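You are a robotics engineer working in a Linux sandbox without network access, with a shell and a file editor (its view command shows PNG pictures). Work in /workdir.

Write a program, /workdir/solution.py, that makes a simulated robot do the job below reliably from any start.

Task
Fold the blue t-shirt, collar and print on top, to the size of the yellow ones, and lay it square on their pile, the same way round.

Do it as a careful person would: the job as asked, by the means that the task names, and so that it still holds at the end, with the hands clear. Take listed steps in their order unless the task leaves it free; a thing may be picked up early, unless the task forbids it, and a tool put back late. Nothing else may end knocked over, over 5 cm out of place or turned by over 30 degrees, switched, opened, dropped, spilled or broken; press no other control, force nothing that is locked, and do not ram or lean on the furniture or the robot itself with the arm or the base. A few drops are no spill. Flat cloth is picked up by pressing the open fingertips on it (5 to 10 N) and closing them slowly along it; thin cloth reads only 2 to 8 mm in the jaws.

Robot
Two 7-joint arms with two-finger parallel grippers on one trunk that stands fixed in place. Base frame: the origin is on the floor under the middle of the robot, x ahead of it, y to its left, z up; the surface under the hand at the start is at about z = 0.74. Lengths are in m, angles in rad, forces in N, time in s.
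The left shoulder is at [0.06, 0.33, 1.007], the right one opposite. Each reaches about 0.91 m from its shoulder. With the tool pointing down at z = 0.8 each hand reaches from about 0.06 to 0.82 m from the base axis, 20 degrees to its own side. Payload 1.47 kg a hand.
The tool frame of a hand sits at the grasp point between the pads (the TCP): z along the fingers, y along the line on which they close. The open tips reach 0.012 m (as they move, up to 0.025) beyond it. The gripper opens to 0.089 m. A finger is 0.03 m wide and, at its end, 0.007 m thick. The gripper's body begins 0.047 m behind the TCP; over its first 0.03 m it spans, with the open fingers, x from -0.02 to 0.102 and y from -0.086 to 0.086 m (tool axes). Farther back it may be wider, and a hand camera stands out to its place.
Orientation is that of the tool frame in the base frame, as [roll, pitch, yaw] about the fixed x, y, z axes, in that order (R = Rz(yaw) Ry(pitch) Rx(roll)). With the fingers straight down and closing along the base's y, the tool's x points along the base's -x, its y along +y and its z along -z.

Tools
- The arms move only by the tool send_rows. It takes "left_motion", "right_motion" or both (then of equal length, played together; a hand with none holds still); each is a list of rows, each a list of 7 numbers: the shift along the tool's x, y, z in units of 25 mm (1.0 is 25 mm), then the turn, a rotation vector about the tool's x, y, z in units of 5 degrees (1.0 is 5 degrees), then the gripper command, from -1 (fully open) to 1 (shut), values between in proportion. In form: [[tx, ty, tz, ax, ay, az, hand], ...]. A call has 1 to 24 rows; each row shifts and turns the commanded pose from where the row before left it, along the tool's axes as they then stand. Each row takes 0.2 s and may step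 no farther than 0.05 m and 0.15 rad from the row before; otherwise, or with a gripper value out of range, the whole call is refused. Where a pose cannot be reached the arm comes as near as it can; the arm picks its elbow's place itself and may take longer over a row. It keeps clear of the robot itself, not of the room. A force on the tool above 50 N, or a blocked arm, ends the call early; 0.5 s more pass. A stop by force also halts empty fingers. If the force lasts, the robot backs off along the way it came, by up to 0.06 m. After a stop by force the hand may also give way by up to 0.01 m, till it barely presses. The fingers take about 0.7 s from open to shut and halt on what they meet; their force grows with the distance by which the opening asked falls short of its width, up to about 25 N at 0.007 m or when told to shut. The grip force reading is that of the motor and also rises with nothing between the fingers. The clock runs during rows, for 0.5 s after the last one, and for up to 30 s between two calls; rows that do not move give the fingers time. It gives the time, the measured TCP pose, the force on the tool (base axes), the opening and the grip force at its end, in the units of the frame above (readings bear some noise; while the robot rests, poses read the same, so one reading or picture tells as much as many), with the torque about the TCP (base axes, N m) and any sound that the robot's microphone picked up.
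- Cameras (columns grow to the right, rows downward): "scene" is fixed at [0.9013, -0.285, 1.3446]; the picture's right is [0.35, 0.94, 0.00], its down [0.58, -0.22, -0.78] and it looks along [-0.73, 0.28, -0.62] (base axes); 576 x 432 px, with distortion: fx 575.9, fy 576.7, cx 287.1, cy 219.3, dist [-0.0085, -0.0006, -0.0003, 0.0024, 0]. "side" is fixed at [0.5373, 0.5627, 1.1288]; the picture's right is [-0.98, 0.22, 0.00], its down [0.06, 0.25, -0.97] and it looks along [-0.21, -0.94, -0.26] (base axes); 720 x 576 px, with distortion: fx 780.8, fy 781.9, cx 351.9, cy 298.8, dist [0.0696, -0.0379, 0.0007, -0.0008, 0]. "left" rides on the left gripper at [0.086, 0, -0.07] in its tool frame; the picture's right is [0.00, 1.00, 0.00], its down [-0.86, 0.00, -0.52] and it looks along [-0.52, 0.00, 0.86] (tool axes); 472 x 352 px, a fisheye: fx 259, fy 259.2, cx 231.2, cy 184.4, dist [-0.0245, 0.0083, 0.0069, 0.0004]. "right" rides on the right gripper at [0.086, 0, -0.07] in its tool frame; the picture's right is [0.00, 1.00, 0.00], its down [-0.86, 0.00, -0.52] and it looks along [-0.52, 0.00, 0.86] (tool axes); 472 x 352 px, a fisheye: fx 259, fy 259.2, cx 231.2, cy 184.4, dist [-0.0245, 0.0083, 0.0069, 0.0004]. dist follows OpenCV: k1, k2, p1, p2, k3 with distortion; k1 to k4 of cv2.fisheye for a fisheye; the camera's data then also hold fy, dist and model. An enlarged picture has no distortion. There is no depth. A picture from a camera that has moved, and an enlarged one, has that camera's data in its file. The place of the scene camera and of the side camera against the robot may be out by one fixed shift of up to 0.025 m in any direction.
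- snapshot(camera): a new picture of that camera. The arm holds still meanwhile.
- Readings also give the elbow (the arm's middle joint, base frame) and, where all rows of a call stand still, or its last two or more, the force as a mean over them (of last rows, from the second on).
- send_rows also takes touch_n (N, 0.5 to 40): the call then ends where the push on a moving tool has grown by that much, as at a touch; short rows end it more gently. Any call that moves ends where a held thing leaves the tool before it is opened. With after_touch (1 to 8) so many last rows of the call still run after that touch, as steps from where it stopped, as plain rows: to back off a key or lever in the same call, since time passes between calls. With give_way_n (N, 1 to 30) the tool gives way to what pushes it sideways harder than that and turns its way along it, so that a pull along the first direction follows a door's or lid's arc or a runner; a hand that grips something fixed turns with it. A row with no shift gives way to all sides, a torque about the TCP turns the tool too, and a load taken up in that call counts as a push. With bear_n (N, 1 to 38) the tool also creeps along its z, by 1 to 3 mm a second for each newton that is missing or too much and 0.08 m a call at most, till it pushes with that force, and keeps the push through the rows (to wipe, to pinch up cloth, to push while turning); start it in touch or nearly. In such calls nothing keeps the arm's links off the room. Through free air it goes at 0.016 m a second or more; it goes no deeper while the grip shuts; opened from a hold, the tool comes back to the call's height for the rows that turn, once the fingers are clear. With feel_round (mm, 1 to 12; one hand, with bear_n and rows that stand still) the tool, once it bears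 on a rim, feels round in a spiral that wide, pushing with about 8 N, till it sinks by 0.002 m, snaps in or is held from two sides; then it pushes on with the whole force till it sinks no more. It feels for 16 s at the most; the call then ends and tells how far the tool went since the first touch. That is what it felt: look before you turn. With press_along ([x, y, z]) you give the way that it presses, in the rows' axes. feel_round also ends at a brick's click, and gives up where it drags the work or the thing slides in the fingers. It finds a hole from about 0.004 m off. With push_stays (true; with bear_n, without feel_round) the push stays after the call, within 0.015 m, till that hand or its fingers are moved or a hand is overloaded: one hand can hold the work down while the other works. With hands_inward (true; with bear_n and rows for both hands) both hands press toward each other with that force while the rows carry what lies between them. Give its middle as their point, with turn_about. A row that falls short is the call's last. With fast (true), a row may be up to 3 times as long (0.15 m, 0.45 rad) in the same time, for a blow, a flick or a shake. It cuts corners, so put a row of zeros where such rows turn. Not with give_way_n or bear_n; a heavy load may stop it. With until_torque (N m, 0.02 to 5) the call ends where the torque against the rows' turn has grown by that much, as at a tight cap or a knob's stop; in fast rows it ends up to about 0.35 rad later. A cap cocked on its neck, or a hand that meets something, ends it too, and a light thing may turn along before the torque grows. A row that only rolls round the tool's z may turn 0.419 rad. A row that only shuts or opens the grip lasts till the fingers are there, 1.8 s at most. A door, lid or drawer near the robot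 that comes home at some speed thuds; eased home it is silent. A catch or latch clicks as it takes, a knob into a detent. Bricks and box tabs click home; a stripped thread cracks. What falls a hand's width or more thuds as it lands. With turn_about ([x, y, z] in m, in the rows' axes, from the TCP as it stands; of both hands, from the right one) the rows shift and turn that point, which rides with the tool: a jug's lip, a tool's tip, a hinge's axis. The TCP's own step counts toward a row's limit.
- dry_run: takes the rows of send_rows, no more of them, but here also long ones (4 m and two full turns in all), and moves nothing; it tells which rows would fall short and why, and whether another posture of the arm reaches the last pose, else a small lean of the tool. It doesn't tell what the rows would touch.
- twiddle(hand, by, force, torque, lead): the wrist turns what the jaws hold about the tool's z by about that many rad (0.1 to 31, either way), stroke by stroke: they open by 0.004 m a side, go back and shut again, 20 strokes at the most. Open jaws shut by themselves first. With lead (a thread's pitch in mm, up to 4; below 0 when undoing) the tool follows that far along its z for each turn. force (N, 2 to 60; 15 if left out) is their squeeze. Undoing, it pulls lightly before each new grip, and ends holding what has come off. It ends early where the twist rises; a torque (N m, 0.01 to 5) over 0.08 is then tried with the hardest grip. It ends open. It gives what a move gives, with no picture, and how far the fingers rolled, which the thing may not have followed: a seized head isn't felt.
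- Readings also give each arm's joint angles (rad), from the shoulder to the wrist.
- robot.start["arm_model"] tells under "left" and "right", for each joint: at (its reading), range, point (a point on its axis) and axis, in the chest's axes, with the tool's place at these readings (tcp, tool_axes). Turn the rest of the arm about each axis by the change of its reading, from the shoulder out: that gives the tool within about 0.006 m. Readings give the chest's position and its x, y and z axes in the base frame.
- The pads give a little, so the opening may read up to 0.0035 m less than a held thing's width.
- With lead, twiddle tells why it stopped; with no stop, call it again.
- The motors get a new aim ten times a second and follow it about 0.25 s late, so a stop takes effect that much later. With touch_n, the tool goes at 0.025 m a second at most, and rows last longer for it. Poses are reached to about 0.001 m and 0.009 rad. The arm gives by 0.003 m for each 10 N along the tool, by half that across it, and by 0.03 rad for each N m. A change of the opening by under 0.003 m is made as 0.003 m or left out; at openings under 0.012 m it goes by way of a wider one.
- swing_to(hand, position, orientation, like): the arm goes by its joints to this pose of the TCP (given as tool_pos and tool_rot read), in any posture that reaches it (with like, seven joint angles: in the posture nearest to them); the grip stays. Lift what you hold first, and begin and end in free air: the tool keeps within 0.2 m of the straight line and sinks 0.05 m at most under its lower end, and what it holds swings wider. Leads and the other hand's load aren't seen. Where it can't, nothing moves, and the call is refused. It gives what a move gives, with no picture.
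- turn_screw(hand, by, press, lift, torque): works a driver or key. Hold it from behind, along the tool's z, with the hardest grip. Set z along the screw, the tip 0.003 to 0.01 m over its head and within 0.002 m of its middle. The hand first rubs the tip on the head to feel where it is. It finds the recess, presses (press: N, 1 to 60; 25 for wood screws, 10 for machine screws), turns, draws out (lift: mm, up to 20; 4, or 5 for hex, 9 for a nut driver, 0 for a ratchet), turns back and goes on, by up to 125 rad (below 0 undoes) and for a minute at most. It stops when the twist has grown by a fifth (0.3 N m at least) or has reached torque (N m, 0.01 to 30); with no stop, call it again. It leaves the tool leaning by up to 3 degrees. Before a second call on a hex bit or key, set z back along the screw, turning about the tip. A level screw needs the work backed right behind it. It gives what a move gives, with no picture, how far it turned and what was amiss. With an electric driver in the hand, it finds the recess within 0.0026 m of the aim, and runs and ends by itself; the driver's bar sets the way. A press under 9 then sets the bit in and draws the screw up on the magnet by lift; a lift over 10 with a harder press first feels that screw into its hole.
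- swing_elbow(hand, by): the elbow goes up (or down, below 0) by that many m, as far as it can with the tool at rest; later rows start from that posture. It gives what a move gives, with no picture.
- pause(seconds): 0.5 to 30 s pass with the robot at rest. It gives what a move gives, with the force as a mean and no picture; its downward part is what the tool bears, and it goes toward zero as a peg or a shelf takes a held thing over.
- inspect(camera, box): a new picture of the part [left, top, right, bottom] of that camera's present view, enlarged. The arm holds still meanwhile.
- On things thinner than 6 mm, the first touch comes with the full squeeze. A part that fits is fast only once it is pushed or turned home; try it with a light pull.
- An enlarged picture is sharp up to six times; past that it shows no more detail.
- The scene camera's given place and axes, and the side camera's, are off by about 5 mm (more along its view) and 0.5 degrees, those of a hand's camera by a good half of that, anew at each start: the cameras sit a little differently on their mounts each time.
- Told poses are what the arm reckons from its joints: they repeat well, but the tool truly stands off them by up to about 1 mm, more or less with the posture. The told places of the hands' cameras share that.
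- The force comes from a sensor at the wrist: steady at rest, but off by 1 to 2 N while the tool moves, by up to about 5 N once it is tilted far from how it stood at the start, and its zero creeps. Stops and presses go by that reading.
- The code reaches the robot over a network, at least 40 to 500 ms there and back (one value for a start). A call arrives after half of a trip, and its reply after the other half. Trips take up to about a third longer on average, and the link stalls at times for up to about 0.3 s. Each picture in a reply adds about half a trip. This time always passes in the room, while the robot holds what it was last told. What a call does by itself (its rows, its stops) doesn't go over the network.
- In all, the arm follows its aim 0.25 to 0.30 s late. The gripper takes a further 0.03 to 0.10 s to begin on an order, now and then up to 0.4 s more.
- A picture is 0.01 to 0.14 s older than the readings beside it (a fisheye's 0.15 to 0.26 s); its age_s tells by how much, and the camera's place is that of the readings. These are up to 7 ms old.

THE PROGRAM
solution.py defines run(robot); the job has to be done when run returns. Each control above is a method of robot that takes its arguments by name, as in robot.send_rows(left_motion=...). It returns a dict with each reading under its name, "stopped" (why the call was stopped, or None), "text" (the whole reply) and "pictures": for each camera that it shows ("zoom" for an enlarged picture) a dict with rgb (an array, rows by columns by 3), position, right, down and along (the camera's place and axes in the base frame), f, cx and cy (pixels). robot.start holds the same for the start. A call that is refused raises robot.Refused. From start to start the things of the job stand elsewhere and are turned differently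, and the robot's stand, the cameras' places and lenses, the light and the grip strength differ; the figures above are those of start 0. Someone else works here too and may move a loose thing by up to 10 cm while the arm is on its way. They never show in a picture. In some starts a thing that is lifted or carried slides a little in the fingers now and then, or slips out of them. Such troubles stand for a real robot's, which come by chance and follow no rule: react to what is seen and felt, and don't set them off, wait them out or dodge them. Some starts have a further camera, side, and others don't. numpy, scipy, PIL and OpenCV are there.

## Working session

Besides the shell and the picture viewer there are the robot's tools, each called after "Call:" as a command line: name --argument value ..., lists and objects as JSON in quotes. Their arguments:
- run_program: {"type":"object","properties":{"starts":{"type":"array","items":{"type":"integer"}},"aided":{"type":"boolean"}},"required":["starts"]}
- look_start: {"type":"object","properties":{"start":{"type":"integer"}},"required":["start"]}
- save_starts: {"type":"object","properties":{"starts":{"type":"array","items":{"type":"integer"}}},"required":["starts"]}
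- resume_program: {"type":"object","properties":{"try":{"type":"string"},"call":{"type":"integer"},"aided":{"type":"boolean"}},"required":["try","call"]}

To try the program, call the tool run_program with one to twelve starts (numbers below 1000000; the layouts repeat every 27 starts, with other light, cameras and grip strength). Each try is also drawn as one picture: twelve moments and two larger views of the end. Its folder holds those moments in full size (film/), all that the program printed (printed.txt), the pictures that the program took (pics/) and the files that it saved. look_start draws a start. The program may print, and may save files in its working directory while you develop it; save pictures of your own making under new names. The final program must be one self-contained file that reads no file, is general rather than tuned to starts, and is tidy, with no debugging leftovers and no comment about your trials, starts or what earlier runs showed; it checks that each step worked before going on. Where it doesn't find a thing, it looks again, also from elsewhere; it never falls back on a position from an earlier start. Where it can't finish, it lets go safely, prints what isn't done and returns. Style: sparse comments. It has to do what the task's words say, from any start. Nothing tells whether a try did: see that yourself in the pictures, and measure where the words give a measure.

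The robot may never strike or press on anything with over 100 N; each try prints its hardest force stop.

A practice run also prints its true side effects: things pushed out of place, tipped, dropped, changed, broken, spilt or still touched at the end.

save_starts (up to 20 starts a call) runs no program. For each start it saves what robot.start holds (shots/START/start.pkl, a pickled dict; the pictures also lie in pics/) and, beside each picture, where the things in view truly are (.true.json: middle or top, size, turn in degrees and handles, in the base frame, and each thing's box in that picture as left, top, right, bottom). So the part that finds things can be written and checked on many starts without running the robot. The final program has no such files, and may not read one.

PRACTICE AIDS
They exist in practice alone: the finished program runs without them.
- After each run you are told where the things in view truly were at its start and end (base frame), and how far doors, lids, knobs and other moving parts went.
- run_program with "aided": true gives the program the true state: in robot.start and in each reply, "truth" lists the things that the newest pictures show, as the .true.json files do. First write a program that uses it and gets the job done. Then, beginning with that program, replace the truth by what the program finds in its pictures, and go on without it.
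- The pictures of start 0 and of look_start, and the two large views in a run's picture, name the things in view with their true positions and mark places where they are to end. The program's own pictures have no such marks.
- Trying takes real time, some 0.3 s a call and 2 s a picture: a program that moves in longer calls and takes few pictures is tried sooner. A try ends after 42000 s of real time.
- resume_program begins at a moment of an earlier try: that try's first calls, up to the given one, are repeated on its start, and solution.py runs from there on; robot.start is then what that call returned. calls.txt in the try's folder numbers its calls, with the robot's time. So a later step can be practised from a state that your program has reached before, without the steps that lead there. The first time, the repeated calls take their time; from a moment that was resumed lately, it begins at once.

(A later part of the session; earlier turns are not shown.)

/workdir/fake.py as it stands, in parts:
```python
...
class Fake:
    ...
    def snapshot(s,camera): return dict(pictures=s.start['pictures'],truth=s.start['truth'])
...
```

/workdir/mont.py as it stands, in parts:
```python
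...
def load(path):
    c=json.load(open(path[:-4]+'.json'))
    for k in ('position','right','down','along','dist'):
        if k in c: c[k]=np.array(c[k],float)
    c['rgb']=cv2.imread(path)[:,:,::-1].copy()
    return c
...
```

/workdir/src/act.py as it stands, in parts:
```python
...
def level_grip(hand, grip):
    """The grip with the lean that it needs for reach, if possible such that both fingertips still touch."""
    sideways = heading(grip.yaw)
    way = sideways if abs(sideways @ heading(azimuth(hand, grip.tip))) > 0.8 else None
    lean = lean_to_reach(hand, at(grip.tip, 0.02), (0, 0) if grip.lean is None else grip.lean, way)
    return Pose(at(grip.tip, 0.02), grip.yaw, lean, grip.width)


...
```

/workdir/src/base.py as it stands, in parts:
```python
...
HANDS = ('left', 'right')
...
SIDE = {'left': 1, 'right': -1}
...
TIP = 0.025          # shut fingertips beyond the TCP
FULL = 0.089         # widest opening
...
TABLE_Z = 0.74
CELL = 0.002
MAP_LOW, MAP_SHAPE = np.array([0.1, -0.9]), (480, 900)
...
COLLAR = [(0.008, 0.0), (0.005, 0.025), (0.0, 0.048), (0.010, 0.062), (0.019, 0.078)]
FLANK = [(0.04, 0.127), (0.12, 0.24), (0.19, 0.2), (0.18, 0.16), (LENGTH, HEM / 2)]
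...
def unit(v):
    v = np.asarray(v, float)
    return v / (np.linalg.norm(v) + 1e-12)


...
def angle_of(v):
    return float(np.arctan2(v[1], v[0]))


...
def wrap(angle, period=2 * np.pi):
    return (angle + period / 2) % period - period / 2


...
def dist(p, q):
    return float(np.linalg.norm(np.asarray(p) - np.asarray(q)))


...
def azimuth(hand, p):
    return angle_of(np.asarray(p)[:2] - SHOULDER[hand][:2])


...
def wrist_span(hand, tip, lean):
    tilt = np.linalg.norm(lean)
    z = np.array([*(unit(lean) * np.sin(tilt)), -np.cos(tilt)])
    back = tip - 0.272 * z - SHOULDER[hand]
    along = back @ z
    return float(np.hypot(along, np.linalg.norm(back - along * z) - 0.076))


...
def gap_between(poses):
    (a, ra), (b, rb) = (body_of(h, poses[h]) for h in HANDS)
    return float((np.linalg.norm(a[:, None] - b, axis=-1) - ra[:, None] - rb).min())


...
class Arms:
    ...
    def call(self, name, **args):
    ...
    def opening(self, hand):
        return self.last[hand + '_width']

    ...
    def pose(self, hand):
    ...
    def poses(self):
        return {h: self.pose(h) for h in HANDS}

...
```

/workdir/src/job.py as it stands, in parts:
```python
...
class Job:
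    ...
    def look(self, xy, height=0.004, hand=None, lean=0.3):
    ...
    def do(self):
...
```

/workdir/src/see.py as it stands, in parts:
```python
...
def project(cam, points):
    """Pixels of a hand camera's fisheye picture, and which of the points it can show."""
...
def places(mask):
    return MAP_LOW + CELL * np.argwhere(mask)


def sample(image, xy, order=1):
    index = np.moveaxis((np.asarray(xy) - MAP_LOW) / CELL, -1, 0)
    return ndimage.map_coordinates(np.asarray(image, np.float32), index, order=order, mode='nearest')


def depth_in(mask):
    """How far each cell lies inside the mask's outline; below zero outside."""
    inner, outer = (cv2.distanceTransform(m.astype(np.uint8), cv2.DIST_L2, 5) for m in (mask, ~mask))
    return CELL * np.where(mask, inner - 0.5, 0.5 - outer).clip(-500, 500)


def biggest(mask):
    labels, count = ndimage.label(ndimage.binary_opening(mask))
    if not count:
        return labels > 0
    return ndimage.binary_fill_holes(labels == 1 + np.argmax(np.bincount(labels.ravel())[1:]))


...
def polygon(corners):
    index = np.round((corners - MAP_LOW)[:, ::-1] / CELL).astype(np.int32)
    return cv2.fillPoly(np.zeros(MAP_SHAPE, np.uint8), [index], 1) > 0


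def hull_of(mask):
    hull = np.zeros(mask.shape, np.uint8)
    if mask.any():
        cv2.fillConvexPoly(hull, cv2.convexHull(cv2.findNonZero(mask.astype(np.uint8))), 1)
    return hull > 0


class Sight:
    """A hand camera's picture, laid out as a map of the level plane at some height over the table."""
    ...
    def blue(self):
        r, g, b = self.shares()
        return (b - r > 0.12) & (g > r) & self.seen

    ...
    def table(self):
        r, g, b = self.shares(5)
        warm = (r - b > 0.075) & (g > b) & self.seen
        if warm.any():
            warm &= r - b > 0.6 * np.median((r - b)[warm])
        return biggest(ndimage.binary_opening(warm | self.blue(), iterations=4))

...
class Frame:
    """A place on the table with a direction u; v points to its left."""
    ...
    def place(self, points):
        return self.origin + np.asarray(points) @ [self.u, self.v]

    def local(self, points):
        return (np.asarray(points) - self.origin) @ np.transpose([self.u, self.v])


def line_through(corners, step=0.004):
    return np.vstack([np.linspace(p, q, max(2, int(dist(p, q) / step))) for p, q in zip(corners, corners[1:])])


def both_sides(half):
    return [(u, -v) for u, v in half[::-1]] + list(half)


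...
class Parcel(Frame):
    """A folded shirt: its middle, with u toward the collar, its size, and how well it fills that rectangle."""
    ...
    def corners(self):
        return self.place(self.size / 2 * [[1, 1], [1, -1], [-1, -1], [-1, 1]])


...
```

```bash
cd /workdir; cat > src/dev.py <<'E'


import time, pickle, traceback, sys
_T = [time.time()]
_LOG = open('log.txt', 'w')
def say(*a):
    print(*a, file=_LOG, flush=True)
def shirt_of(r):
    t = [t for t in r.get('truth') or [] if 'blue' in t['name']]
    return t[0] if t else None
def step_name():
    f, names = sys._getframe(1), []
    while f:
        if f.f_code.co_name in STEPS: names.append(f.f_code.co_name)
        f = f.f_back
    return names[0] if names else '-'
STEPS = ('survey', 'measure_pile', 'lay_by_ends', 'lay_by_hem', 'fold_sides', 'fold_in_half', 'stack', 'do', 'let_go', 'spread', 'hang_out', 'turn_hem', 'finish')
class Logged:
    def __init__(self, robot):
        self.r, self.start, self.n = robot, robot.start, 0
        self.Refused = robot.Refused
        self.reply = None
    def __getattr__(self, name):
        def f(**kw):
            r = self.reply = getattr(self.r, name)(**kw)
            self.n += 1
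            _T.append(time.time())
            g = lambda k, p='%.3f': ' '.join(p % v for v in np.atleast_1d(r[k]))
            if 'left_tool_pos' in r:
                extra = [l[:230] for l in r['text'].split('\n') if not l.startswith(('clock', 'left_', 'right_', 'chest', 'left joints', 'right joints'))]
                n = max([len(v) for k, v in kw.items() if k.endswith('_motion')] + [0])
                side = lambda h: '%s w%.4f F%.0f q%s' % (g(h + '_tool_pos'), r[h + '_width'], np.linalg.norm(r[h + '_contact_force']), ','.join('%.1f' % r[h + '_joint angles'][k] for k in (0, 1, 6)))
                say('%3d %s %s[%d] t=%.1f real=%.0f L %s | R %s %s' % (self.n, step_name(), name[:5], n, r['clock'], _T[-1] - _T[-2], side('left'), side('right'), extra or ''))
            return r
        return f
class DevJob(Job):
    count = 0
    def keep(self, kind, sight, **more):
        self.count += 1
        d = dict(cam=sight.cam, tool=sight.pose.frame(), width=sight.pose.width, height=sight.height, truth=self.arms.robot.reply.get('truth'), call=self.arms.robot.n, **more)
        pickle.dump(d, open('p%02d_%s_%s.pkl' % (self.count, step_name(), kind), 'wb'))
    def picture(self, hand, height):
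        s = Job.picture(self, hand, height)
        if sys._getframe(1).f_code.co_name != 'look' or step_name() == 'survey':
            self.keep(hand, s)
        return s
    def find(self, colour, *a, **k):
        sight, mask = Job.find(self, colour, *a, **k)
        hand = min(HANDS, key=lambda h: dist(self.arms.pose(h).tip, sight.pose.tip))
        uv = project(sight.cam, np.c_[places(mask), np.full(mask.sum(), TABLE_Z + sight.height)])[0]
        box = [*np.maximum(uv.min(0) - 14, 0), *np.minimum(uv.max(0) + 14, [471, 351])]
        zoom = self.arms.call('inspect', camera=hand, box=[int(k) for k in box])['pictures']['zoom'] if colour == 'blue' else None
        self.keep(colour, sight, zoom=zoom)
        say('FOUND', colour, self.count, self.where[colour].round(3), shirt_of(self.arms.robot.reply) if colour == 'blue' else '')
        return sight, mask
    def measure_pile(self):
        Job.measure_pile(self)
        n = min(range(27), key=lambda n: dist(PILES[n][:2], self.pile.origin) + 0.1 * abs(np.radians(PILES[n][2]) - self.pile.angle))
        for k, v in VAR.get(n, {}).items(): V[k] = v
        say('PILE', n, self.pile.origin.round(3), '%.1f' % np.degrees(self.pile.angle), self.pile.size.round(3), 'height %.4f' % self.pile_height, V)
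    def room_for(self, *a):
        r = Job.room_for(self, *a)
        say('ROOM', r.origin.round(3), '%.0f' % np.degrees(r.angle))
        return r
    def pinch(self, grips, *a, **k):
        ok = Job.pinch(self, grips, *a, **k)
        say('PINCH', step_name(), ok, {h[0]: (g.tip.round(3).tolist(), round(float(np.degrees(g.yaw))), level_grip(h, g).lean.round(2).tolist(), self.arms.opening(h)) for h, g in grips.items()}, 'gap %.3f' % gap_between(self.arms.poses()))
        return ok
PILES = [(.468,.174,-16),(.61,.265,10),(.508,.323,-14),(.552,.112,2),(.558,.152,2),(.476,.31,2),(.428,.229,-24),(.61,.046,-16),(.496,.293,18),(.639,.275,-17),(.558,.194,-19),(.371,.033,1),(.453,.194,-21),(.509,.165,2),(.494,.244,16),(.423,-.033,11),(.568,.178,10),(.518,.192,21),(.527,.181,-14),(.36,.548,9),(.632,.395,-10),(.56,.383,-11),(.548,.327,4),(.496,.275,26),(.467,.254,2),(.625,.233,-23),(.644,.185,-28)]
def run(robot):
    job = DevJob(Logged(robot))
    try:
        job.do()
    except Exception:
        say(traceback.format_exc()); print(traceback.format_exc()[-150:])
    for cam in ('scene', 'side'):
        if cam in robot.start['pictures']:
            robot.snapshot(camera=cam)
E
cat > src/var.py <<'E'

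V = dict(s1=0.028, shake=0, hem=0.004, line=0.009, depth=0.008, depth1=0.012, width1=0.05, yaw=255, bias=0.015, sweep=0.006, hands=2)
VAR = {n: dict(s1=0.02 if k % 2 else 0.028, shake=k // 2 % 2) for k, n in enumerate((7, 11, 15, 19, 20, 25, 26, 21, 9, 3, 17, 23))}
E
cat > build.sh <<'E'
cd /workdir; cat src/base.py src/see.py src/act.py src/job.py src/var.py src/dev.py > solution.py
E
cat > fake5.py <<'E'
# kinematic dry run of the whole plan on a layout, with canned cloth shapes
import os,sys,pickle,json,glob
os.makedirs('/tmp/f',exist_ok=True);os.chdir('/tmp/f')
exec(open('/workdir/solution.py').read())
class FP:
    def __init__(s,tool,w=FULL): s.t,s.width=tool,w
    def frame(s): return s.t
def canned(tag,h=0.004,s=1):
    d=pickle.load(open(f'/workdir/runs/008_start{s}/sv_{tag}.pkl','rb'));S=Sight(d['cams'][0],FP(d['tool']),h)
    return places(biggest(S.blue())),[t for t in d['truth'] if 'blue' in t['name']][0]
def raster(p):
    m=np.zeros(MAP_SHAPE,bool);i=np.round((p-MAP_LOW)/CELL).astype(int).clip(0,np.array(MAP_SHAPE)-1);m[i[:,0],i[:,1]]=1
    return ndimage.binary_closing(m,iterations=2)
def cuffs(t):
    oc=np.array(t['own_corners'])[2:,:2];return Frame(oc.mean(0),angle_of(oc[0]-oc[1]))
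C={}
p,t=canned('0heap');C['heap']=cuffs(t).local(p)
C['lay']=Frame((0.66,-0.105),0).local(canned('1lay')[0])
for k,tag in (('f0','3hemr'),('f1','3heml'),('f2','4sides')): C[k]=Frame((0.77,-0.105),0).local(canned(tag)[0])
C['flat']=places(polygon(np.array([(u+0.2,v) for u,v in both_sides(COLLAR+FLANK)])))-[0.59,0.01]
p=canned('5half',0.016)[0];C['half']=p-(p.min(0)+p.max(0))/2
class Robot:
    class Refused(Exception): pass
    def __init__(s,n):
        s.start=pickle.load(open(f'/workdir/shots/{n}/start.pkl','rb'));s.st=dict(s.start);s.notes=[]
        for h in HANDS:
            s.st[h+'_joint angles']=list(s.st[h+'_joint angles'])
        s.gap=1;s.rows=0
    def send_rows(s,**k):
        st=s.st=dict(s.st)
        for h in HANDS:
            rows=k.get(h+'_motion')
            if not rows: continue
            assert len(rows)<=24
            p=np.array(st[h+'_tool_pos']);R=Rotation.from_euler('xyz',st[h+'_tool_rot']).as_matrix();q=list(st[h+'_joint angles'])
            for r in rows[:8] if 'touch_n' in k else rows:
                r=np.array(r);m=3 if k.get('fast') else 1
                assert np.linalg.norm(r[:3])*.025<=0.05*m and np.linalg.norm(r[3:6])*np.radians(5)<=0.15*m and abs(r[6])<=1,(r,)
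                a0=azimuth(h,p);p=p+R@r[:3]*.025;R=R@Rotation.from_rotvec(r[3:6]*np.radians(5)).as_matrix();q[6]+=SIDE[h]*(-r[5]*np.radians(5)-wrap(azimuth(h,p)-a0))
                z=R[:,2];lean=unit(z[:2])*np.arccos(np.clip(-z[2],-1,1));sp=wrist_span(h,p+TIP*z,lean)
                if sp>0.635: s.notes.append((step_name(),h[0],'span',round(sp,2)))
                if np.linalg.norm(lean)>0.75: s.notes.append((step_name(),h[0],'lean',round(np.linalg.norm(lean),1)))
            q[0]=-SIDE[h]*azimuth(h,p)
            st[h+'_tool_pos']=list(p);st[h+'_tool_rot']=list(Rotation.from_matrix(R).as_euler('xyz'));st[h+'_joint angles']=q
            st[h+'_width']=max(0.004,(1-r[6])*0.089/2)
        st['clock']+=0.5+0.2*len(k.get('left_motion') or k.get('right_motion'))
        return st
    def pause(s,**k): return s.st
    def swing_to(s,**k): return s.st
class FS:
    height=0.004
    def __init__(s,pr): s.pr=pr
    def print_on(s,m): return s.pr
has_moved=lambda *a:False
class FJ(Job):
    def __init__(s,n):
        Job.__init__(s,Robot(n));s.n=n;s.out=[]
        tr=json.load(open(f'/workdir/shots/{n}/pics/000_left.true.json'))['things']
        s.t=[t for t in tr if 'blue' in t['name']][0];s.folds=0
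    def picture(s,h,z): return None
    def survey(s):
        st=s.arms.robot.start
        w=[Sight(st['pictures'][h],s.arms.pose(h),0.0).table() for h in HANDS]
        s.table=np.maximum.accumulate(hull_of(w[0]|w[1]))
        e=np.median([s.table[:,j].argmax() for j in range(350,450)]);s.table[int(e):,:450]=True;s.edge=0.1+e*CELL
        s.measure_pile();s.where['blue']=np.array(s.t['centre'][:2])
    def measure_pile(s):
        x,y,a=PILES[s.n];s.pile=Parcel.__new__(Parcel);Frame.__init__(s.pile,(x,y),np.radians(a));s.pile.size=np.array([.223,.185]);s.pile_height=0.042
        s.look(s.pile.origin)
    def room_for(s,o,h):
        s.room=Job.room_for(s,o,h)
        P=s.room.place(line_through(o+o[:1]))
        s.out.append('room %.2f %.2f %3.0f e%.3f p%.3f'%(*s.room.origin,np.degrees(s.room.angle),P[:,0].min()-s.edge,-sample(depth_in(polygon(s.pile.corners())),P).max()));return s.room
    def find(s,colour,height=0,hand=None):
        s.look(s.where['blue']);st=step_name();pr=np.zeros(MAP_SHAPE,bool)
        if st=='lay_by_ends': p=cuffs(s.t).place(C['heap']);s.r1=s.room
        elif st=='lay_by_hem': p=s.r1.place(C['lay'])
        elif st=='fold_sides':
            p=s.room.place(C['f%d'%min(s.folds,2)]);s.folds+=1
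        else:
            F=Frame(s.where['blue'],s.room.angle if st=='stack' else s.pile.angle);p=F.place(C['half']);pr=polygon(F.place([[-.07,.03],[-.07,-.03],[-.02,-.03],[-.02,.03]]))
        return FS(pr),raster(p)
    def pinch(s,g,*a):
        r=Job.pinch(s,g,*a)
        s.out.append('%s%s'%(''.join('%s%.1f'%(h[0],np.linalg.norm(s.arms.pose(h).lean)) for h in g),'/%d'%(1000*gap_between(s.arms.poses())) if len(g)>1 else ''));return r
for n in map(int,sys.argv[1:]) if len(sys.argv)>1 else range(27):
    j=FJ(n)
    try: j.do()
    except Trouble as e: j.out.append('TROUBLE %s %s'%(e,[f.name for f in traceback.extract_tb(e.__traceback__)][1:]))
    N={}
    for a,b,c,v in j.arms.robot.notes: N[a[-4:]+' '+b+' '+c]=max(N.get(a[-4:]+' '+b+' '+c,0),float(v))
    print(n,' '.join(j.out),N or '',flush=True)
E
sh build.sh; time python3 fake5.py
```

```text
0 room 0.76 -0.18   0 e0.244 p0.046 l0.0r0.0/21 room 0.71 -0.16   5 e0.073 p0.047 l0.0r0.0/116 r0.0 r0.0 l0.2r0.2/70 l0.2r0.2/67 {'_hem l lean': 0.8, 'ides l lean': 0.8}
1 room 0.78 -0.08   0 e0.212 p0.046 l0.0r0.0/21 room 0.76 -0.06   5 e0.071 p0.029 l0.0r0.0/116 r0.0 r0.0 l0.2r0.2/70 l0.2r0.2/67 {'tack r lean': 0.9}
2 room 0.78 -0.03   0 e0.308 p0.042 l0.0r0.0/54 room 0.67 -0.02   0 e0.078 p0.047 l0.0r0.0/116 r0.0 l0.0 l0.2r0.2/70 l0.2r0.2/67 
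3 room 0.65 -0.25   0 e0.180 p0.044 l0.0r0.0/22 room 0.66 -0.20   5 e0.069 p0.043 l0.0r0.0/116 r0.0 r0.0 l0.2r0.2/70 l0.2r0.2/67 
4 room 0.66 -0.21   0 e0.176 p0.045 l0.0r0.0/19 room 0.68 -0.16   5 e0.075 p0.037 l0.0r0.0/116 r0.0 r0.0 l0.2r0.2/70 l0.2r0.2/67 
5 room 0.77 -0.02   0 e0.252 p0.046 l0.0r0.0/54 room 0.71 -0.06   0 e0.072 p0.050 l0.0r0.0/116 r0.0 l0.0 l0.2r0.2/70 l0.2r0.2/67 
6 room 0.75 -0.12   0 e0.284 p0.045 l0.0r0.0/55 room 0.66 -0.13   0 e0.074 p0.044 l0.0r0.0/116 r0.0 r0.0 l0.2r0.2/70 l0.2r0.2/67 
7 room 0.75 -0.33  10 e0.059 p0.035 l0.2r0.0/31 room 0.81 -0.20  25 e0.047 p0.019 l0.0r0.0/104 r0.0 r0.0 l0.3r0.2/70 l0.3r0.2/78 {'_hem r lean': 0.8}
8 room 0.78 -0.02   0 e0.312 p0.046 l0.0r0.0/21 room 0.66 -0.10   0 e0.072 p0.051 l0.0r0.0/116 r0.0 r0.0 l0.2r0.2/70 l0.2r0.2/67 
9 room 0.77 -0.11   0 e0.204 p0.041 l0.0r0.0/55 room 0.76 -0.05   0 e0.074 p0.046 l0.0r0.0/116 r0.0 l0.0 l0.2r0.2/70 l0.2r0.2/67 {'tack r lean': 0.8}
10 room 0.74 -0.19   0 e0.218 p0.045 l0.0r0.0/22 room 0.71 -0.14   0 e0.068 p0.047 l0.0r0.0/116 r0.0 r0.0 l0.2r0.2/70 l0.2r0.2/67 
11 room 0.80 -0.08   0 e0.330 p0.045 l0.0r0.0/20 room 0.65 -0.25  15 e0.065 p0.042 l0.0r0.0/116 r0.0 r0.0 l0.2r0.2/68 l0.2r0.2/67 
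12 room 0.75 -0.16   0 e0.230 p0.044 l0.0r0.0/54 room 0.71 -0.14   5 e0.069 p0.042 l0.0r0.0/116 r0.0 r0.0 l0.2r0.2/70 l0.2r0.2/67 
13 room 0.74 -0.18   0 e0.228 p0.043 l0.0r0.0/22 room 0.70 -0.18   5 e0.067 p0.046 l0.0r0.0/116 r0.0 r0.0 l0.2r0.2/70 l0.2r0.2/67 {'_hem l lean': 0.9, 'ides l lean': 0.8}
14 room 0.80 -0.06   0 e0.236 p0.045 l0.0r0.0/22 room 0.75 -0.11   5 e0.065 p0.044 l0.0r0.0/116 r0.0 r0.0 l0.2r0.2/70 l0.2r0.2/67 {'_hem l lean': 0.9, 'ides l lean': 0.8}
15 room 0.63 -0.37   0 e0.110 p0.046 l0.0r0.0/21 room 0.69 -0.30  20 e0.062 p0.039 l0.0r0.0/103 r0.0 r0.0 l0.3r0.2/59 l0.3r0.2/81 
16 room 0.73 -0.17   0 e0.214 p0.047 l0.0r0.0/20 room 0.71 -0.14   5 e0.073 p0.028 l0.0r0.0/116 r0.0 r0.0 l0.2r0.2/70 l0.2r0.2/67 {'ides l lean': 0.8}
17 room 0.78 -0.13   0 e0.320 p0.045 l0.0r0.0/55 room 0.65 -0.17   0 e0.070 p0.042 l0.0r0.0/116 r0.0 r0.0 l0.2r0.2/70 l0.2r0.2/67 
18 room 0.76 -0.18   0 e0.288 p0.040 l0.0r0.0/21 room 0.67 -0.16   0 e0.078 p0.049 l0.0r0.0/116 r0.0 r0.0 l0.2r0.2/70 l0.2r0.2/67 
19 room 0.56 0.00   0 e0.074 p0.252 l0.0r0.0/56 room 0.68 0.00   0 e0.074 p0.236 l0.0r0.0/116 r0.0 l0.0 l0.2r0.2/70 l0.0 
20 room 0.69 0.00   0 e0.074 p0.053 l0.0r0.1/59 room 0.80 0.00   0 e0.064 p0.093 l0.0r0.0/116 r0.0 l0.0 l0.2r0.2/70 l0.0 
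21 room 0.65 0.00   0 e0.132 p0.042 l0.0r0.0/21 room 0.71 0.00   0 e0.072 p0.085 l0.0r0.0/116 r0.0 l0.0 l0.2r0.2/70 l0.2r0.2/67 {'tack r lean': 0.9}
22 room 0.77 -0.02   0 e0.252 p0.046 l0.0r0.0/21 room 0.71 -0.05   0 e0.072 p0.051 l0.0r0.0/116 r0.0 l0.0 l0.2r0.2/70 l0.2r0.2/67 {'tack r lean': 0.9}
23 room 0.79 -0.04   0 e0.266 p0.046 l0.0r0.0/22 room 0.71 -0.13   0 e0.066 p0.046 l0.0r0.0/116 r0.0 r0.0 l0.2r0.2/70 l0.2r0.2/67 
24 room 0.77 -0.07   0 e0.202 p0.042 l0.0r0.0/56 room 0.76 -0.09   5 e0.071 p0.050 l0.0r0.0/116 r0.0 r0.0 l0.2r0.2/70 l0.2r0.2/67 {'_hem l lean': 0.8, 'ides l lean': 0.8}
25 room 0.75 -0.16   0 e0.092 p0.041 l0.0r0.0/55 room 0.83 -0.07   5 e0.051 p0.033 l0.0r0.0/116 r0.0 r0.0 l0.2r0.2/70 l0.2r0.2/67 
26 room 0.70 -0.22   0 e0.088 p0.042 l0.0r0.0/55 room 0.80 -0.12  10 e0.068 p0.041 l0.0r0.0/116 r0.0 r0.0 l0.2r0.2/70 l0.2r0.2/67 
real	0m24.693s
user	0m24.226s
sys	0m0.732s
```

```bash
cd /workdir && cat build.sh && wc -l src/*.py && cat src/base.py
```

```text
cd /workdir; cat src/base.py src/see.py src/act.py src/job.py src/var.py src/dev.py > solution.py
   82 src/act.py
  255 src/base.py
   78 src/dev.py
   22 src/e1.py
   35 src/e2.py
  149 src/e3.py
  205 src/e4.py
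  199 src/e5.py
  181 src/e6.py
  283 src/job.py
   30 src/k1.py
  243 src/see.py
    3 src/var.py
 1765 total
"""Folds the blue t-shirt and lays it on the pile of yellow ones."""
import cv2
import numpy as np
from scipy import ndimage
from scipy.spatial.transform import Rotation

HANDS = ('left', 'right')
OTHER = {'left': 'right', 'right': 'left'}
SIDE = {'left': 1, 'right': -1}
SHOULDER = {h: np.array([0.06, 0.33 * SIDE[h], 1.007]) for h in HANDS}
HOME = {h: np.array([0.3, 0.47 * SIDE[h], 1.15]) for h in HANDS}
TIP = 0.025          # shut fingertips beyond the TCP
FULL = 0.089         # widest opening
WRIST_REACH = 0.625  # shoulder to wrist, with a margin
TABLE_Z = 0.74
CELL = 0.002
MAP_LOW, MAP_SHAPE = np.array([0.1, -0.9]), (480, 900)

# The flat shirt, measured from the middle of its collar end: toward the hem, and to one side.
LENGTH, HEM = 0.435, 0.316
COLLAR = [(0.008, 0.0), (0.005, 0.025), (0.0, 0.048), (0.010, 0.062), (0.019, 0.078)]
FLANK = [(0.04, 0.127), (0.12, 0.24), (0.19, 0.2), (0.18, 0.16), (LENGTH, HEM / 2)]


class Trouble(Exception):
    """A step did not work."""


def unit(v):
    v = np.asarray(v, float)
    return v / (np.linalg.norm(v) + 1e-12)


def heading(angle):
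    return np.array([np.cos(angle), np.sin(angle)])


def angle_of(v):
    return float(np.arctan2(v[1], v[0]))


def perp(v):
    return np.array([-v[1], v[0]])


def wrap(angle, period=2 * np.pi):
    return (angle + period / 2) % period - period / 2


def at(xy, height):
    return np.array([xy[0], xy[1], TABLE_Z + height])


def dist(p, q):
    return float(np.linalg.norm(np.asarray(p) - np.asarray(q)))


# ---------------------------------------------------------------- arms

def tool_axes(yaw, lean):
    """Fingers down and turned by yaw, then tipped so that they point toward the level vector lean (rad)."""
    tipped = Rotation.from_rotvec([lean[1], -lean[0], 0.0]) * Rotation.from_rotvec([0.0, 0.0, yaw])
    return tipped.as_matrix() @ np.diag([-1.0, 1.0, -1.0])


def azimuth(hand, p):
    return angle_of(np.asarray(p)[:2] - SHOULDER[hand][:2])


def arm_length(hand, xy):
    return np.linalg.norm(np.asarray(xy) - SHOULDER[hand][:2], axis=-1)


def wrist_span(hand, tip, lean):
    tilt = np.linalg.norm(lean)
    z = np.array([*(unit(lean) * np.sin(tilt)), -np.cos(tilt)])
    back = tip - 0.272 * z - SHOULDER[hand]
    along = back @ z
    return float(np.hypot(along, np.linalg.norm(back - along * z) - 0.076))


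def lean_to_reach(hand, tip, lean=(0.0, 0.0), way=None):
    """That lean, with the least added along way (away from the shoulder by default) that brings tip within reach."""
    out = heading(azimuth(hand, tip))
    way = out if way is None else way * np.sign(way @ out)
    best = None
    for more in np.arange(0.0, 1.3, 0.025):
        tried = np.asarray(lean, float) + more * way
        span = wrist_span(hand, tip, tried)
        if best is not None and span > best[0]:
            break
        best = span, tried
        if span <= WRIST_REACH:
            break
    return best[1]


def yaw_range(hand, p):
    return sorted(azimuth(hand, p) + SIDE[hand] * np.array([0.3, 5.85]))


class Pose:
    """Where the fingertips are, how the hand is turned and how wide it is open; None keeps or derives a value."""

    def __init__(self, tip=None, yaw=None, lean=None, width=None):
        self.tip, self.yaw, self.lean, self.width = tip, yaw, lean, width

    def after(self, hand, before):
        tip = before.tip if self.tip is None else np.asarray(self.tip, float)
        yaw = np.clip(before.yaw if self.yaw is None else self.yaw, *yaw_range(hand, tip))
        lean = self.lean
        if lean is None:
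            lean = before.lean if self.tip is None else (0.0, 0.0)
        return Pose(tip, yaw, lean_to_reach(hand, tip, lean), before.width if self.width is None else self.width)

    def toward(self, other, t):
        return Pose(*(a + t * (b - a) for a, b in zip(vars(self).values(), vars(other).values())))

    def apart(self, other):
        return dist(self.tip, other.tip) + 0.05 * (abs(self.yaw - other.yaw) + dist(self.lean, other.lean))

    def frame(self):
        axes = tool_axes(self.yaw, self.lean)
        return self.tip - TIP * axes[:, 2], axes


def row_between(a, b):
    (p, r), (q, s) = a.frame(), b.frame()
    turn = Rotation.from_matrix(r.T @ s).as_rotvec()
    grip = np.clip(1 - 2 * b.width / FULL, -1, 1)
    return [float(v) for v in (*(r.T @ (q - p) / 0.025), *(turn / np.radians(5)), grip)]


def body_of(hand, pose):
    """Balls (centres, radii) that cover the hand and its arm."""
    _, axes = pose.frame()
    y = pose.width / 2
    pairs = [(y, -0.012, 0.014), (y + 0.008, -0.04, 0.022), (y + 0.018, -0.075, 0.026),
             (0.02, -0.115, 0.042), (0.05, -0.19, 0.02)]
    balls = np.array([(0, s * b[0], *b[1:]) for b in pairs for s in (-1, 1)]
                     + [(0.086, 0, -0.098, 0.028), (0.05, 0, -0.125, 0.02), (-0.04, 0, -0.14, 0.028),
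                        (0, 0, -0.165, 0.055), (0, 0, -0.22, 0.06), (0, 0, -0.272, 0.06)])
    centres = pose.tip + balls[:, :3] @ axes.T
    shoulder, z = SHOULDER[hand], axes[:, 2]
    back = shoulder - centres[-1]
    wrist = centres[-1] + 0.076 * unit(back - (back @ z) * z)
    span, way = min(dist(wrist, shoulder), 0.648), unit(wrist - shoulder)
    along = (span ** 2 + 0.298 ** 2 - 0.351 ** 2) / (2 * span)
    elbow = shoulder + along * way + np.sqrt(max(0.298 ** 2 - along ** 2, 0)) * unit([0, 0, 1] - way[2] * way)
    return np.vstack([centres, np.linspace(wrist, elbow, 5)]), np.r_[balls[:, 3], np.linspace(0.065, 0.11, 5)]


def gap_between(poses):
    (a, ra), (b, rb) = (body_of(h, poses[h]) for h in HANDS)
    return float((np.linalg.norm(a[:, None] - b, axis=-1) - ra[:, None] - rb).min())


def plan(now, ways, step=0.048, turn=0.14):
    """The poses of both hands, row by row, through their equally long ways, and the row that ends each leg."""
    path, ends = [now], []
    for goals in zip(*ways.values()):
        last = path[-1]
        goals = {h: g.after(h, last[h]) for h, g in zip(ways, goals)}
        count = 1
        for h, g in goals.items():
            tipping, turning = dist(g.lean, last[h].lean), abs(g.yaw - last[h].yaw)
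            count = max(count, (dist(g.tip, last[h].tip) + TIP * tipping) / step,
                        (np.hypot(turning, tipping) + 0.3 * min(turning, tipping)) / turn)
        count = int(np.ceil(count))
        path += [{h: p.toward(goals.get(h, p), k / count) for h, p in last.items()} for k in range(1, count + 1)]
        ends.append(len(path) - 1)
    return path, ends


def keeps_clear(path, margin=0.0):
    return min(map(gap_between, path[1:])) > min(margin, gap_between(path[0]) - 0.003)


def in_reach(path):
    return all(wrist_span(h, p.tip, p.lean) < WRIST_REACH + 0.008 for poses in path for h, p in poses.items())


class Arms:
    def __init__(self, robot):
        self.robot = robot
        self.last = robot.start
        self.asked = {h: self.opening(h) if self.opening(h) > 0.025 else 0.0 for h in HANDS}

    def call(self, name, **args):
        try:
            reply = getattr(self.robot, name)(**args)
        except self.robot.Refused as refusal:
            raise Trouble(f'{name} was refused: {refusal}')
        if 'left_tool_pos' in reply:
            self.last = reply
        return reply

    def opening(self, hand):
        return self.last[hand + '_width']

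    def holds(self, hand):
        return self.asked[hand] < 0.001 and self.opening(hand) > 0.0012

    def pose(self, hand):
        axes = Rotation.from_euler('xyz', self.last[hand + '_tool_rot']).as_matrix()
        z = axes[:, 2]
        tip = np.array(self.last[hand + '_tool_pos']) + TIP * z
        lean = unit(z[:2]) * np.arccos(np.clip(-z[2], -1, 1))
        rest = Rotation.from_rotvec([-lean[1], lean[0], 0.0]).as_matrix() @ axes
        near = azimuth(hand, tip) + SIDE[hand] * (np.pi + self.last[hand + '_joint angles'][6])
        return Pose(tip, near + wrap(angle_of(-rest[:, 0]) - near), lean, self.asked[hand])

    def poses(self):
        return {h: self.pose(h) for h in HANDS}

    def send(self, rows, **options):
        reply = self.call('send_rows', **{h + '_motion': r for h, r in rows.items()}, **options)
        for h, r in rows.items():
            self.asked[h] = (1 - r[-1][6]) * FULL / 2
        return reply.get('stopped')

    def jaws(self, hands, widths, **options):
        return self.send({h: [[0.0] * 6 + [float(1 - 2 * w / FULL)] for w in widths] for h in hands}, **options)

    def move(self, ways, step=0.048, turn=0.14, **options):
        """ways: for each hand an equally long list of poses. Where a row falls short, it goes on from there."""
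        for _ in range(4):
            path, ends = plan(self.poses(), ways, step, turn)
            if not keeps_clear(path):
                raise Trouble('the arms would meet')
            for first in range(0, len(path) - 1, 24):
                part = path[first:first + 25]
                stopped = self.send({h: [row_between(a[h], b[h]) for a, b in zip(part, part[1:])] for h in ways}, **options)
                if stopped and 'touch_n' in options and 'left the tool' not in stopped:
                    return
                if stopped:
                    raise Trouble(stopped)
                now = self.poses()
                misses = [max(now[h].apart(poses[h]) for h in ways) for poses in part]
                if misses[-1] > 0.02:
                    break
            else:
                return
            passed = min(np.searchsorted(ends, first + np.argmin(misses) + 1, 'right'), len(ends) - 1)
            ways = {h: [path[k][h] for k in ends[passed:]] for h in ways}
        raise Trouble('a hand did not get to its place')

    def straighten(self, hand):
        """Swings an elbow that has drifted sideways back over the arm, where the joints have most room."""
        pose = self.pose(hand)
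        out = azimuth(hand, pose.tip)
        like = [-SIDE[hand] * out, 0.0, 0.0, 1.7, 0.0, 1.6, SIDE[hand] * (pose.yaw - out) - np.pi]
        if abs(self.last[hand + '_joint angles'][0] - like[0]) > 0.5:
            self.call('swing_to', hand=hand, position=self.last[hand + '_tool_pos'],
                      orientation=self.last[hand + '_tool_rot'], like=[float(q) for q in like])
```

```bash
cd /workdir && cat src/see.py
```

```text
# ---------------------------------------------------------------- pictures

def project(cam, points):
    """Pixels of a hand camera's fisheye picture, and which of the points it can show."""
    d = np.asarray(points, float) - cam['position']
    x, y, z = (d @ np.asarray(cam[k]) for k in ('right', 'down', 'along'))
    r = np.hypot(x, y) + 1e-12
    t = np.minimum(np.arctan2(r, z), 1.3)
    scale = t * np.polyval([*cam['dist'][3::-1], 1.0], t * t) / r
    uv = np.stack([cam['cx'] + cam['f'] * x * scale, cam['cy'] + cam['fy'] * y * scale], -1)
    return uv.astype(np.float32), ((uv >= 1) & (uv < np.array(cam['rgb'].shape[1::-1]) - 2)).all(-1)


def hand_cover(cam, pose):
    """Pixels of a hand camera's picture that its own fingers and palm may hide."""
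    position, axes = pose.frame()
    y = pose.width / 2
    cover = np.zeros(cam['rgb'].shape[:2], np.uint8)
    boxes = [((-0.03, 0.03), (-0.09, 0.09), (-0.069, -0.055))]
    for s in (-1, 1):
        boxes.append(((-0.02, 0.02), (s * (y - 0.004), s * (y + 0.018)), (-0.04, 0.030 - 0.15 * pose.width)))
        boxes.append(((-0.02, 0.02), (s * (y - 0.004), s * (y + 0.045)), (-0.06, -0.012)))
    for box in boxes:
        corners = np.stack(np.meshgrid(*box), -1).reshape(-1, 3) @ axes.T + position
        cv2.fillConvexPoly(cover, cv2.convexHull(project(cam, corners)[0].astype(np.int32)), 255)
    return cover


def places(mask):
    return MAP_LOW + CELL * np.argwhere(mask)


def sample(image, xy, order=1):
    index = np.moveaxis((np.asarray(xy) - MAP_LOW) / CELL, -1, 0)
    return ndimage.map_coordinates(np.asarray(image, np.float32), index, order=order, mode='nearest')


def depth_in(mask):
    """How far each cell lies inside the mask's outline; below zero outside."""
    inner, outer = (cv2.distanceTransform(m.astype(np.uint8), cv2.DIST_L2, 5) for m in (mask, ~mask))
    return CELL * np.where(mask, inner - 0.5, 0.5 - outer).clip(-500, 500)


def biggest(mask):
    labels, count = ndimage.label(ndimage.binary_opening(mask))
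    if not count:
        return labels > 0
    return ndimage.binary_fill_holes(labels == 1 + np.argmax(np.bincount(labels.ravel())[1:]))


def area(mask):
    return mask.sum() * CELL ** 2


def polygon(corners):
    index = np.round((corners - MAP_LOW)[:, ::-1] / CELL).astype(np.int32)
    return cv2.fillPoly(np.zeros(MAP_SHAPE, np.uint8), [index], 1) > 0


def hull_of(mask):
    hull = np.zeros(mask.shape, np.uint8)
    if mask.any():
        cv2.fillConvexPoly(hull, cv2.convexHull(cv2.findNonZero(mask.astype(np.uint8))), 1)
    return hull > 0


class Sight:
    """A hand camera's picture, laid out as a map of the level plane at some height over the table."""

    def __init__(self, cam, pose, height):
        self.cam, self.pose, self.height = cam, pose, height
        cells = MAP_LOW + CELL * np.moveaxis(np.indices(MAP_SHAPE), 0, -1)
        uv, inside = project(cam, np.dstack([cells, np.full(MAP_SHAPE, TABLE_Z + height)]))
        self.seen = inside & (cv2.remap(hand_cover(cam, pose), uv, None, cv2.INTER_NEAREST) == 0)
        self.rgb = cv2.remap(cam['rgb'], uv, None, cv2.INTER_LINEAR).astype(np.float32)

    def on_level(self, height):
        return Sight(self.cam, self.pose, height)

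    def shares(self, blur=1):
        rgb = cv2.blur(self.rgb, (blur, blur))
        return np.moveaxis(rgb / (rgb.sum(-1, keepdims=True) + 12), -1, 0)

    def blue(self):
        r, g, b = self.shares()
        return (b - r > 0.12) & (g > r) & self.seen

    def yellow(self):
        r, g, b = self.shares(2)
        warm = (r - b > 0.075) & (g > b) & self.seen
        strength = (g - b) / (g + 1e-3)
        return warm & (strength > np.percentile(strength[warm], 35) + 0.17) if warm.any() else warm

    def table(self):
        r, g, b = self.shares(5)
        warm = (r - b > 0.075) & (g > b) & self.seen
        if warm.any():
            warm &= r - b > 0.6 * np.median((r - b)[warm])
        return biggest(ndimage.binary_opening(warm | self.blue(), iterations=4))

    def print_on(self, mask):
        """The white print on that piece of cloth."""
        inner = ndimage.binary_erosion(mask, iterations=3)
        if not inner.any():
            return inner
        colour = 1 - self.rgb.min(-1) / (self.rgb.max(-1) + 1)
        bright = self.rgb.sum(-1) > np.median(self.rgb[inner].sum(-1))
        return inner & bright & (colour < 0.6 * np.median(colour[inner]))

    def shows_whole(self, mask):
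        return mask.any() and not (ndimage.binary_dilation(mask, iterations=3) & ~self.seen).any()


# ---------------------------------------------------------------- shapes

class Frame:
    """A place on the table with a direction u; v points to its left."""

    def __init__(self, origin, angle):
        self.origin, self.angle = np.asarray(origin, float), float(angle)
        self.u = heading(angle)
        self.v = perp(self.u)

    def place(self, points):
        return self.origin + np.asarray(points) @ [self.u, self.v]

    def local(self, points):
        return (np.asarray(points) - self.origin) @ np.transpose([self.u, self.v])


def line_through(corners, step=0.004):
    return np.vstack([np.linspace(p, q, max(2, int(dist(p, q) / step))) for p, q in zip(corners, corners[1:])])


def both_sides(half):
    return [(u, -v) for u, v in half[::-1]] + list(half)


def extreme(points, way, band=0.005):
    reach = points @ way
    middle = points[reach > reach.max() - band].mean(0)
    return middle + (reach.max() - middle @ way) * way


def fit_outline(depth, outline, guess, shift, turn, weight=None):
    """The frame near guess that lays the outline best on the edge of a mask, and the mean miss."""
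    best = np.array([*guess.origin, guess.angle])
    for scale in (1, 0.3, 0.1, 0.03):
        steps = np.linspace(-scale, scale, 11)
        tried = best + np.stack(np.meshgrid(steps * shift, steps * shift, steps[::2] * turn), -1).reshape(-1, 3)
        c, s = np.cos(tried[:, 2:]), np.sin(tried[:, 2:])
        points = tried[:, None, :2] + np.dstack([c * outline[:, 0] - s * outline[:, 1], s * outline[:, 0] + c * outline[:, 1]])
        miss = np.minimum(np.abs(sample(depth, points)), 0.006 + 0.3 * scale * shift)
        counts = np.ones(miss.shape) if weight is None else sample(weight, points, 0)
        cost = ((miss * counts).sum(1) + 0.05) / (counts.sum(1) + 5)
        best = tried[np.argmin(cost)]
    return Frame(best[:2], best[2]), float(cost.min())


class Parcel(Frame):
    """A folded shirt: its middle, with u toward the collar, its size, and how well it fills that rectangle."""

    def __init__(self, sight, mask):
        points, self.print = places(mask), places(sight.print_on(mask))
        middle, _, angle = cv2.minAreaRect(points.astype(np.float32))
        upward = np.array(middle) - self.print.mean(0) if len(self.print) else heading(0.0)
        angle = angle_of(upward) + wrap(np.radians(angle) - angle_of(upward), np.pi / 2)
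        super().__init__(middle, angle)
        self.points = points
        self.size = np.ptp(self.local(points), axis=0) + CELL
        self.fill = len(points) * CELL ** 2 / self.size.prod()
        self.face_up = len(self.print) * CELL ** 2 > 0.001

    def corners(self):
        return self.place(self.size / 2 * [[1, 1], [1, -1], [-1, -1], [-1, 1]])


def farthest_pair(points):
    hull = cv2.convexHull(points.astype(np.float32))[:, 0].astype(float)
    spans = np.linalg.norm(hull[:, None] - hull, axis=-1)
    return [hull[k] for k in np.unravel_index(np.argmax(spans), spans.shape)]


def find_collar(mask, axis):
    """The frame of a spread or side-folded shirt: the middle of its collar end, with u toward the hem."""
    points = places(mask)
    for _ in range(2):
        along = points @ heading(axis)
        top = Frame(extreme(points, -heading(axis), 0.02), axis)
        hem = points[along > along.max() - 0.06].mean(0)
        axis = angle_of(hem - top.origin)
    top, miss = fit_outline(depth_in(mask), line_through(both_sides(COLLAR), 0.002), top, 0.03, 0.2)
    return Frame(top.origin, angle_of(hem - top.origin)), miss


def find_hem(mask):
    """The frame in the middle of a hem that lies free with both its corners, with u toward the collar; or None."""
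    depth, hull = depth_in(mask), cv2.convexHull(places(mask).astype(np.float32))
    corners = cv2.approxPolyDP(hull, 0.008, True)[:, 0].astype(float)
    outline = line_through(both_sides([(0.0, HEM / 2 - 0.003), (0.12, HEM / 2)]))
    fits = []
    for p in corners:
        for q in corners:
            guess = Frame((p + q) / 2, angle_of(p - q) - np.pi / 2)
            if abs(dist(p, q) - HEM) < 0.04 and sample(depth, guess.place([[0.05, 0]]))[0] > 0:
                fits.append(fit_outline(depth, outline, guess, 0.015, 0.1))
    frame, miss = min(fits, key=lambda fit: fit[1], default=(None, 1.0))
    return frame if miss < 0.0055 else None


def next_flap(local, line):
    """Where to take hold of the next part of a shirt that lies beyond a fold line; hem corners come first."""
    hem = local[:, 0].max()
    for low, high, limit in ((hem - 0.045, hem - 0.015, 0.04), (0.0, 0.3, 0.04)):
        for side in (-1, 1):
            part = local[(local[:, 0] > low) & (local[:, 0] < high)]
            point = extreme(part, np.array([0.0, side]))
            if side * point[1] > line + limit:
                return point
    return None


def height_of_print(views):
    """How high the print on a pile lies, from two sights of it with their masks."""
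    spots, drifts = [], []
    for sight, mask in views:
        blot, eye = biggest(sight.print_on(mask)), np.asarray(sight.cam['position'])
        if not blot.any():
            raise Trouble('the print on the pile was not found')
        spots.append(places(blot).mean(0))
        drifts.append((eye[:2] - spots[-1]) / (eye[2] - TABLE_Z - sight.height))
    closing = drifts[1] - drifts[0]
    return views[0][0].height + float((spots[0] - spots[1]) @ closing / (closing @ closing))


def has_moved(mask, sight, xy):
    """Whether the cloth round xy no longer lies as in the mask."""
    spots = xy + np.stack(np.meshgrid(*[np.arange(-0.03, 0.031, 0.003)] * 2), -1).reshape(-1, 2)
    spots = spots[sample(sight.seen, spots, 0) > 0]
    was, now = sample(mask, spots, 0) > 0, sample(sight.blue(), spots, 0) > 0
    return (was & ~now).sum() > 0.7 * was.sum() + 5 or (now & ~was).sum() > 0.8 * (~was).sum() + 5
```

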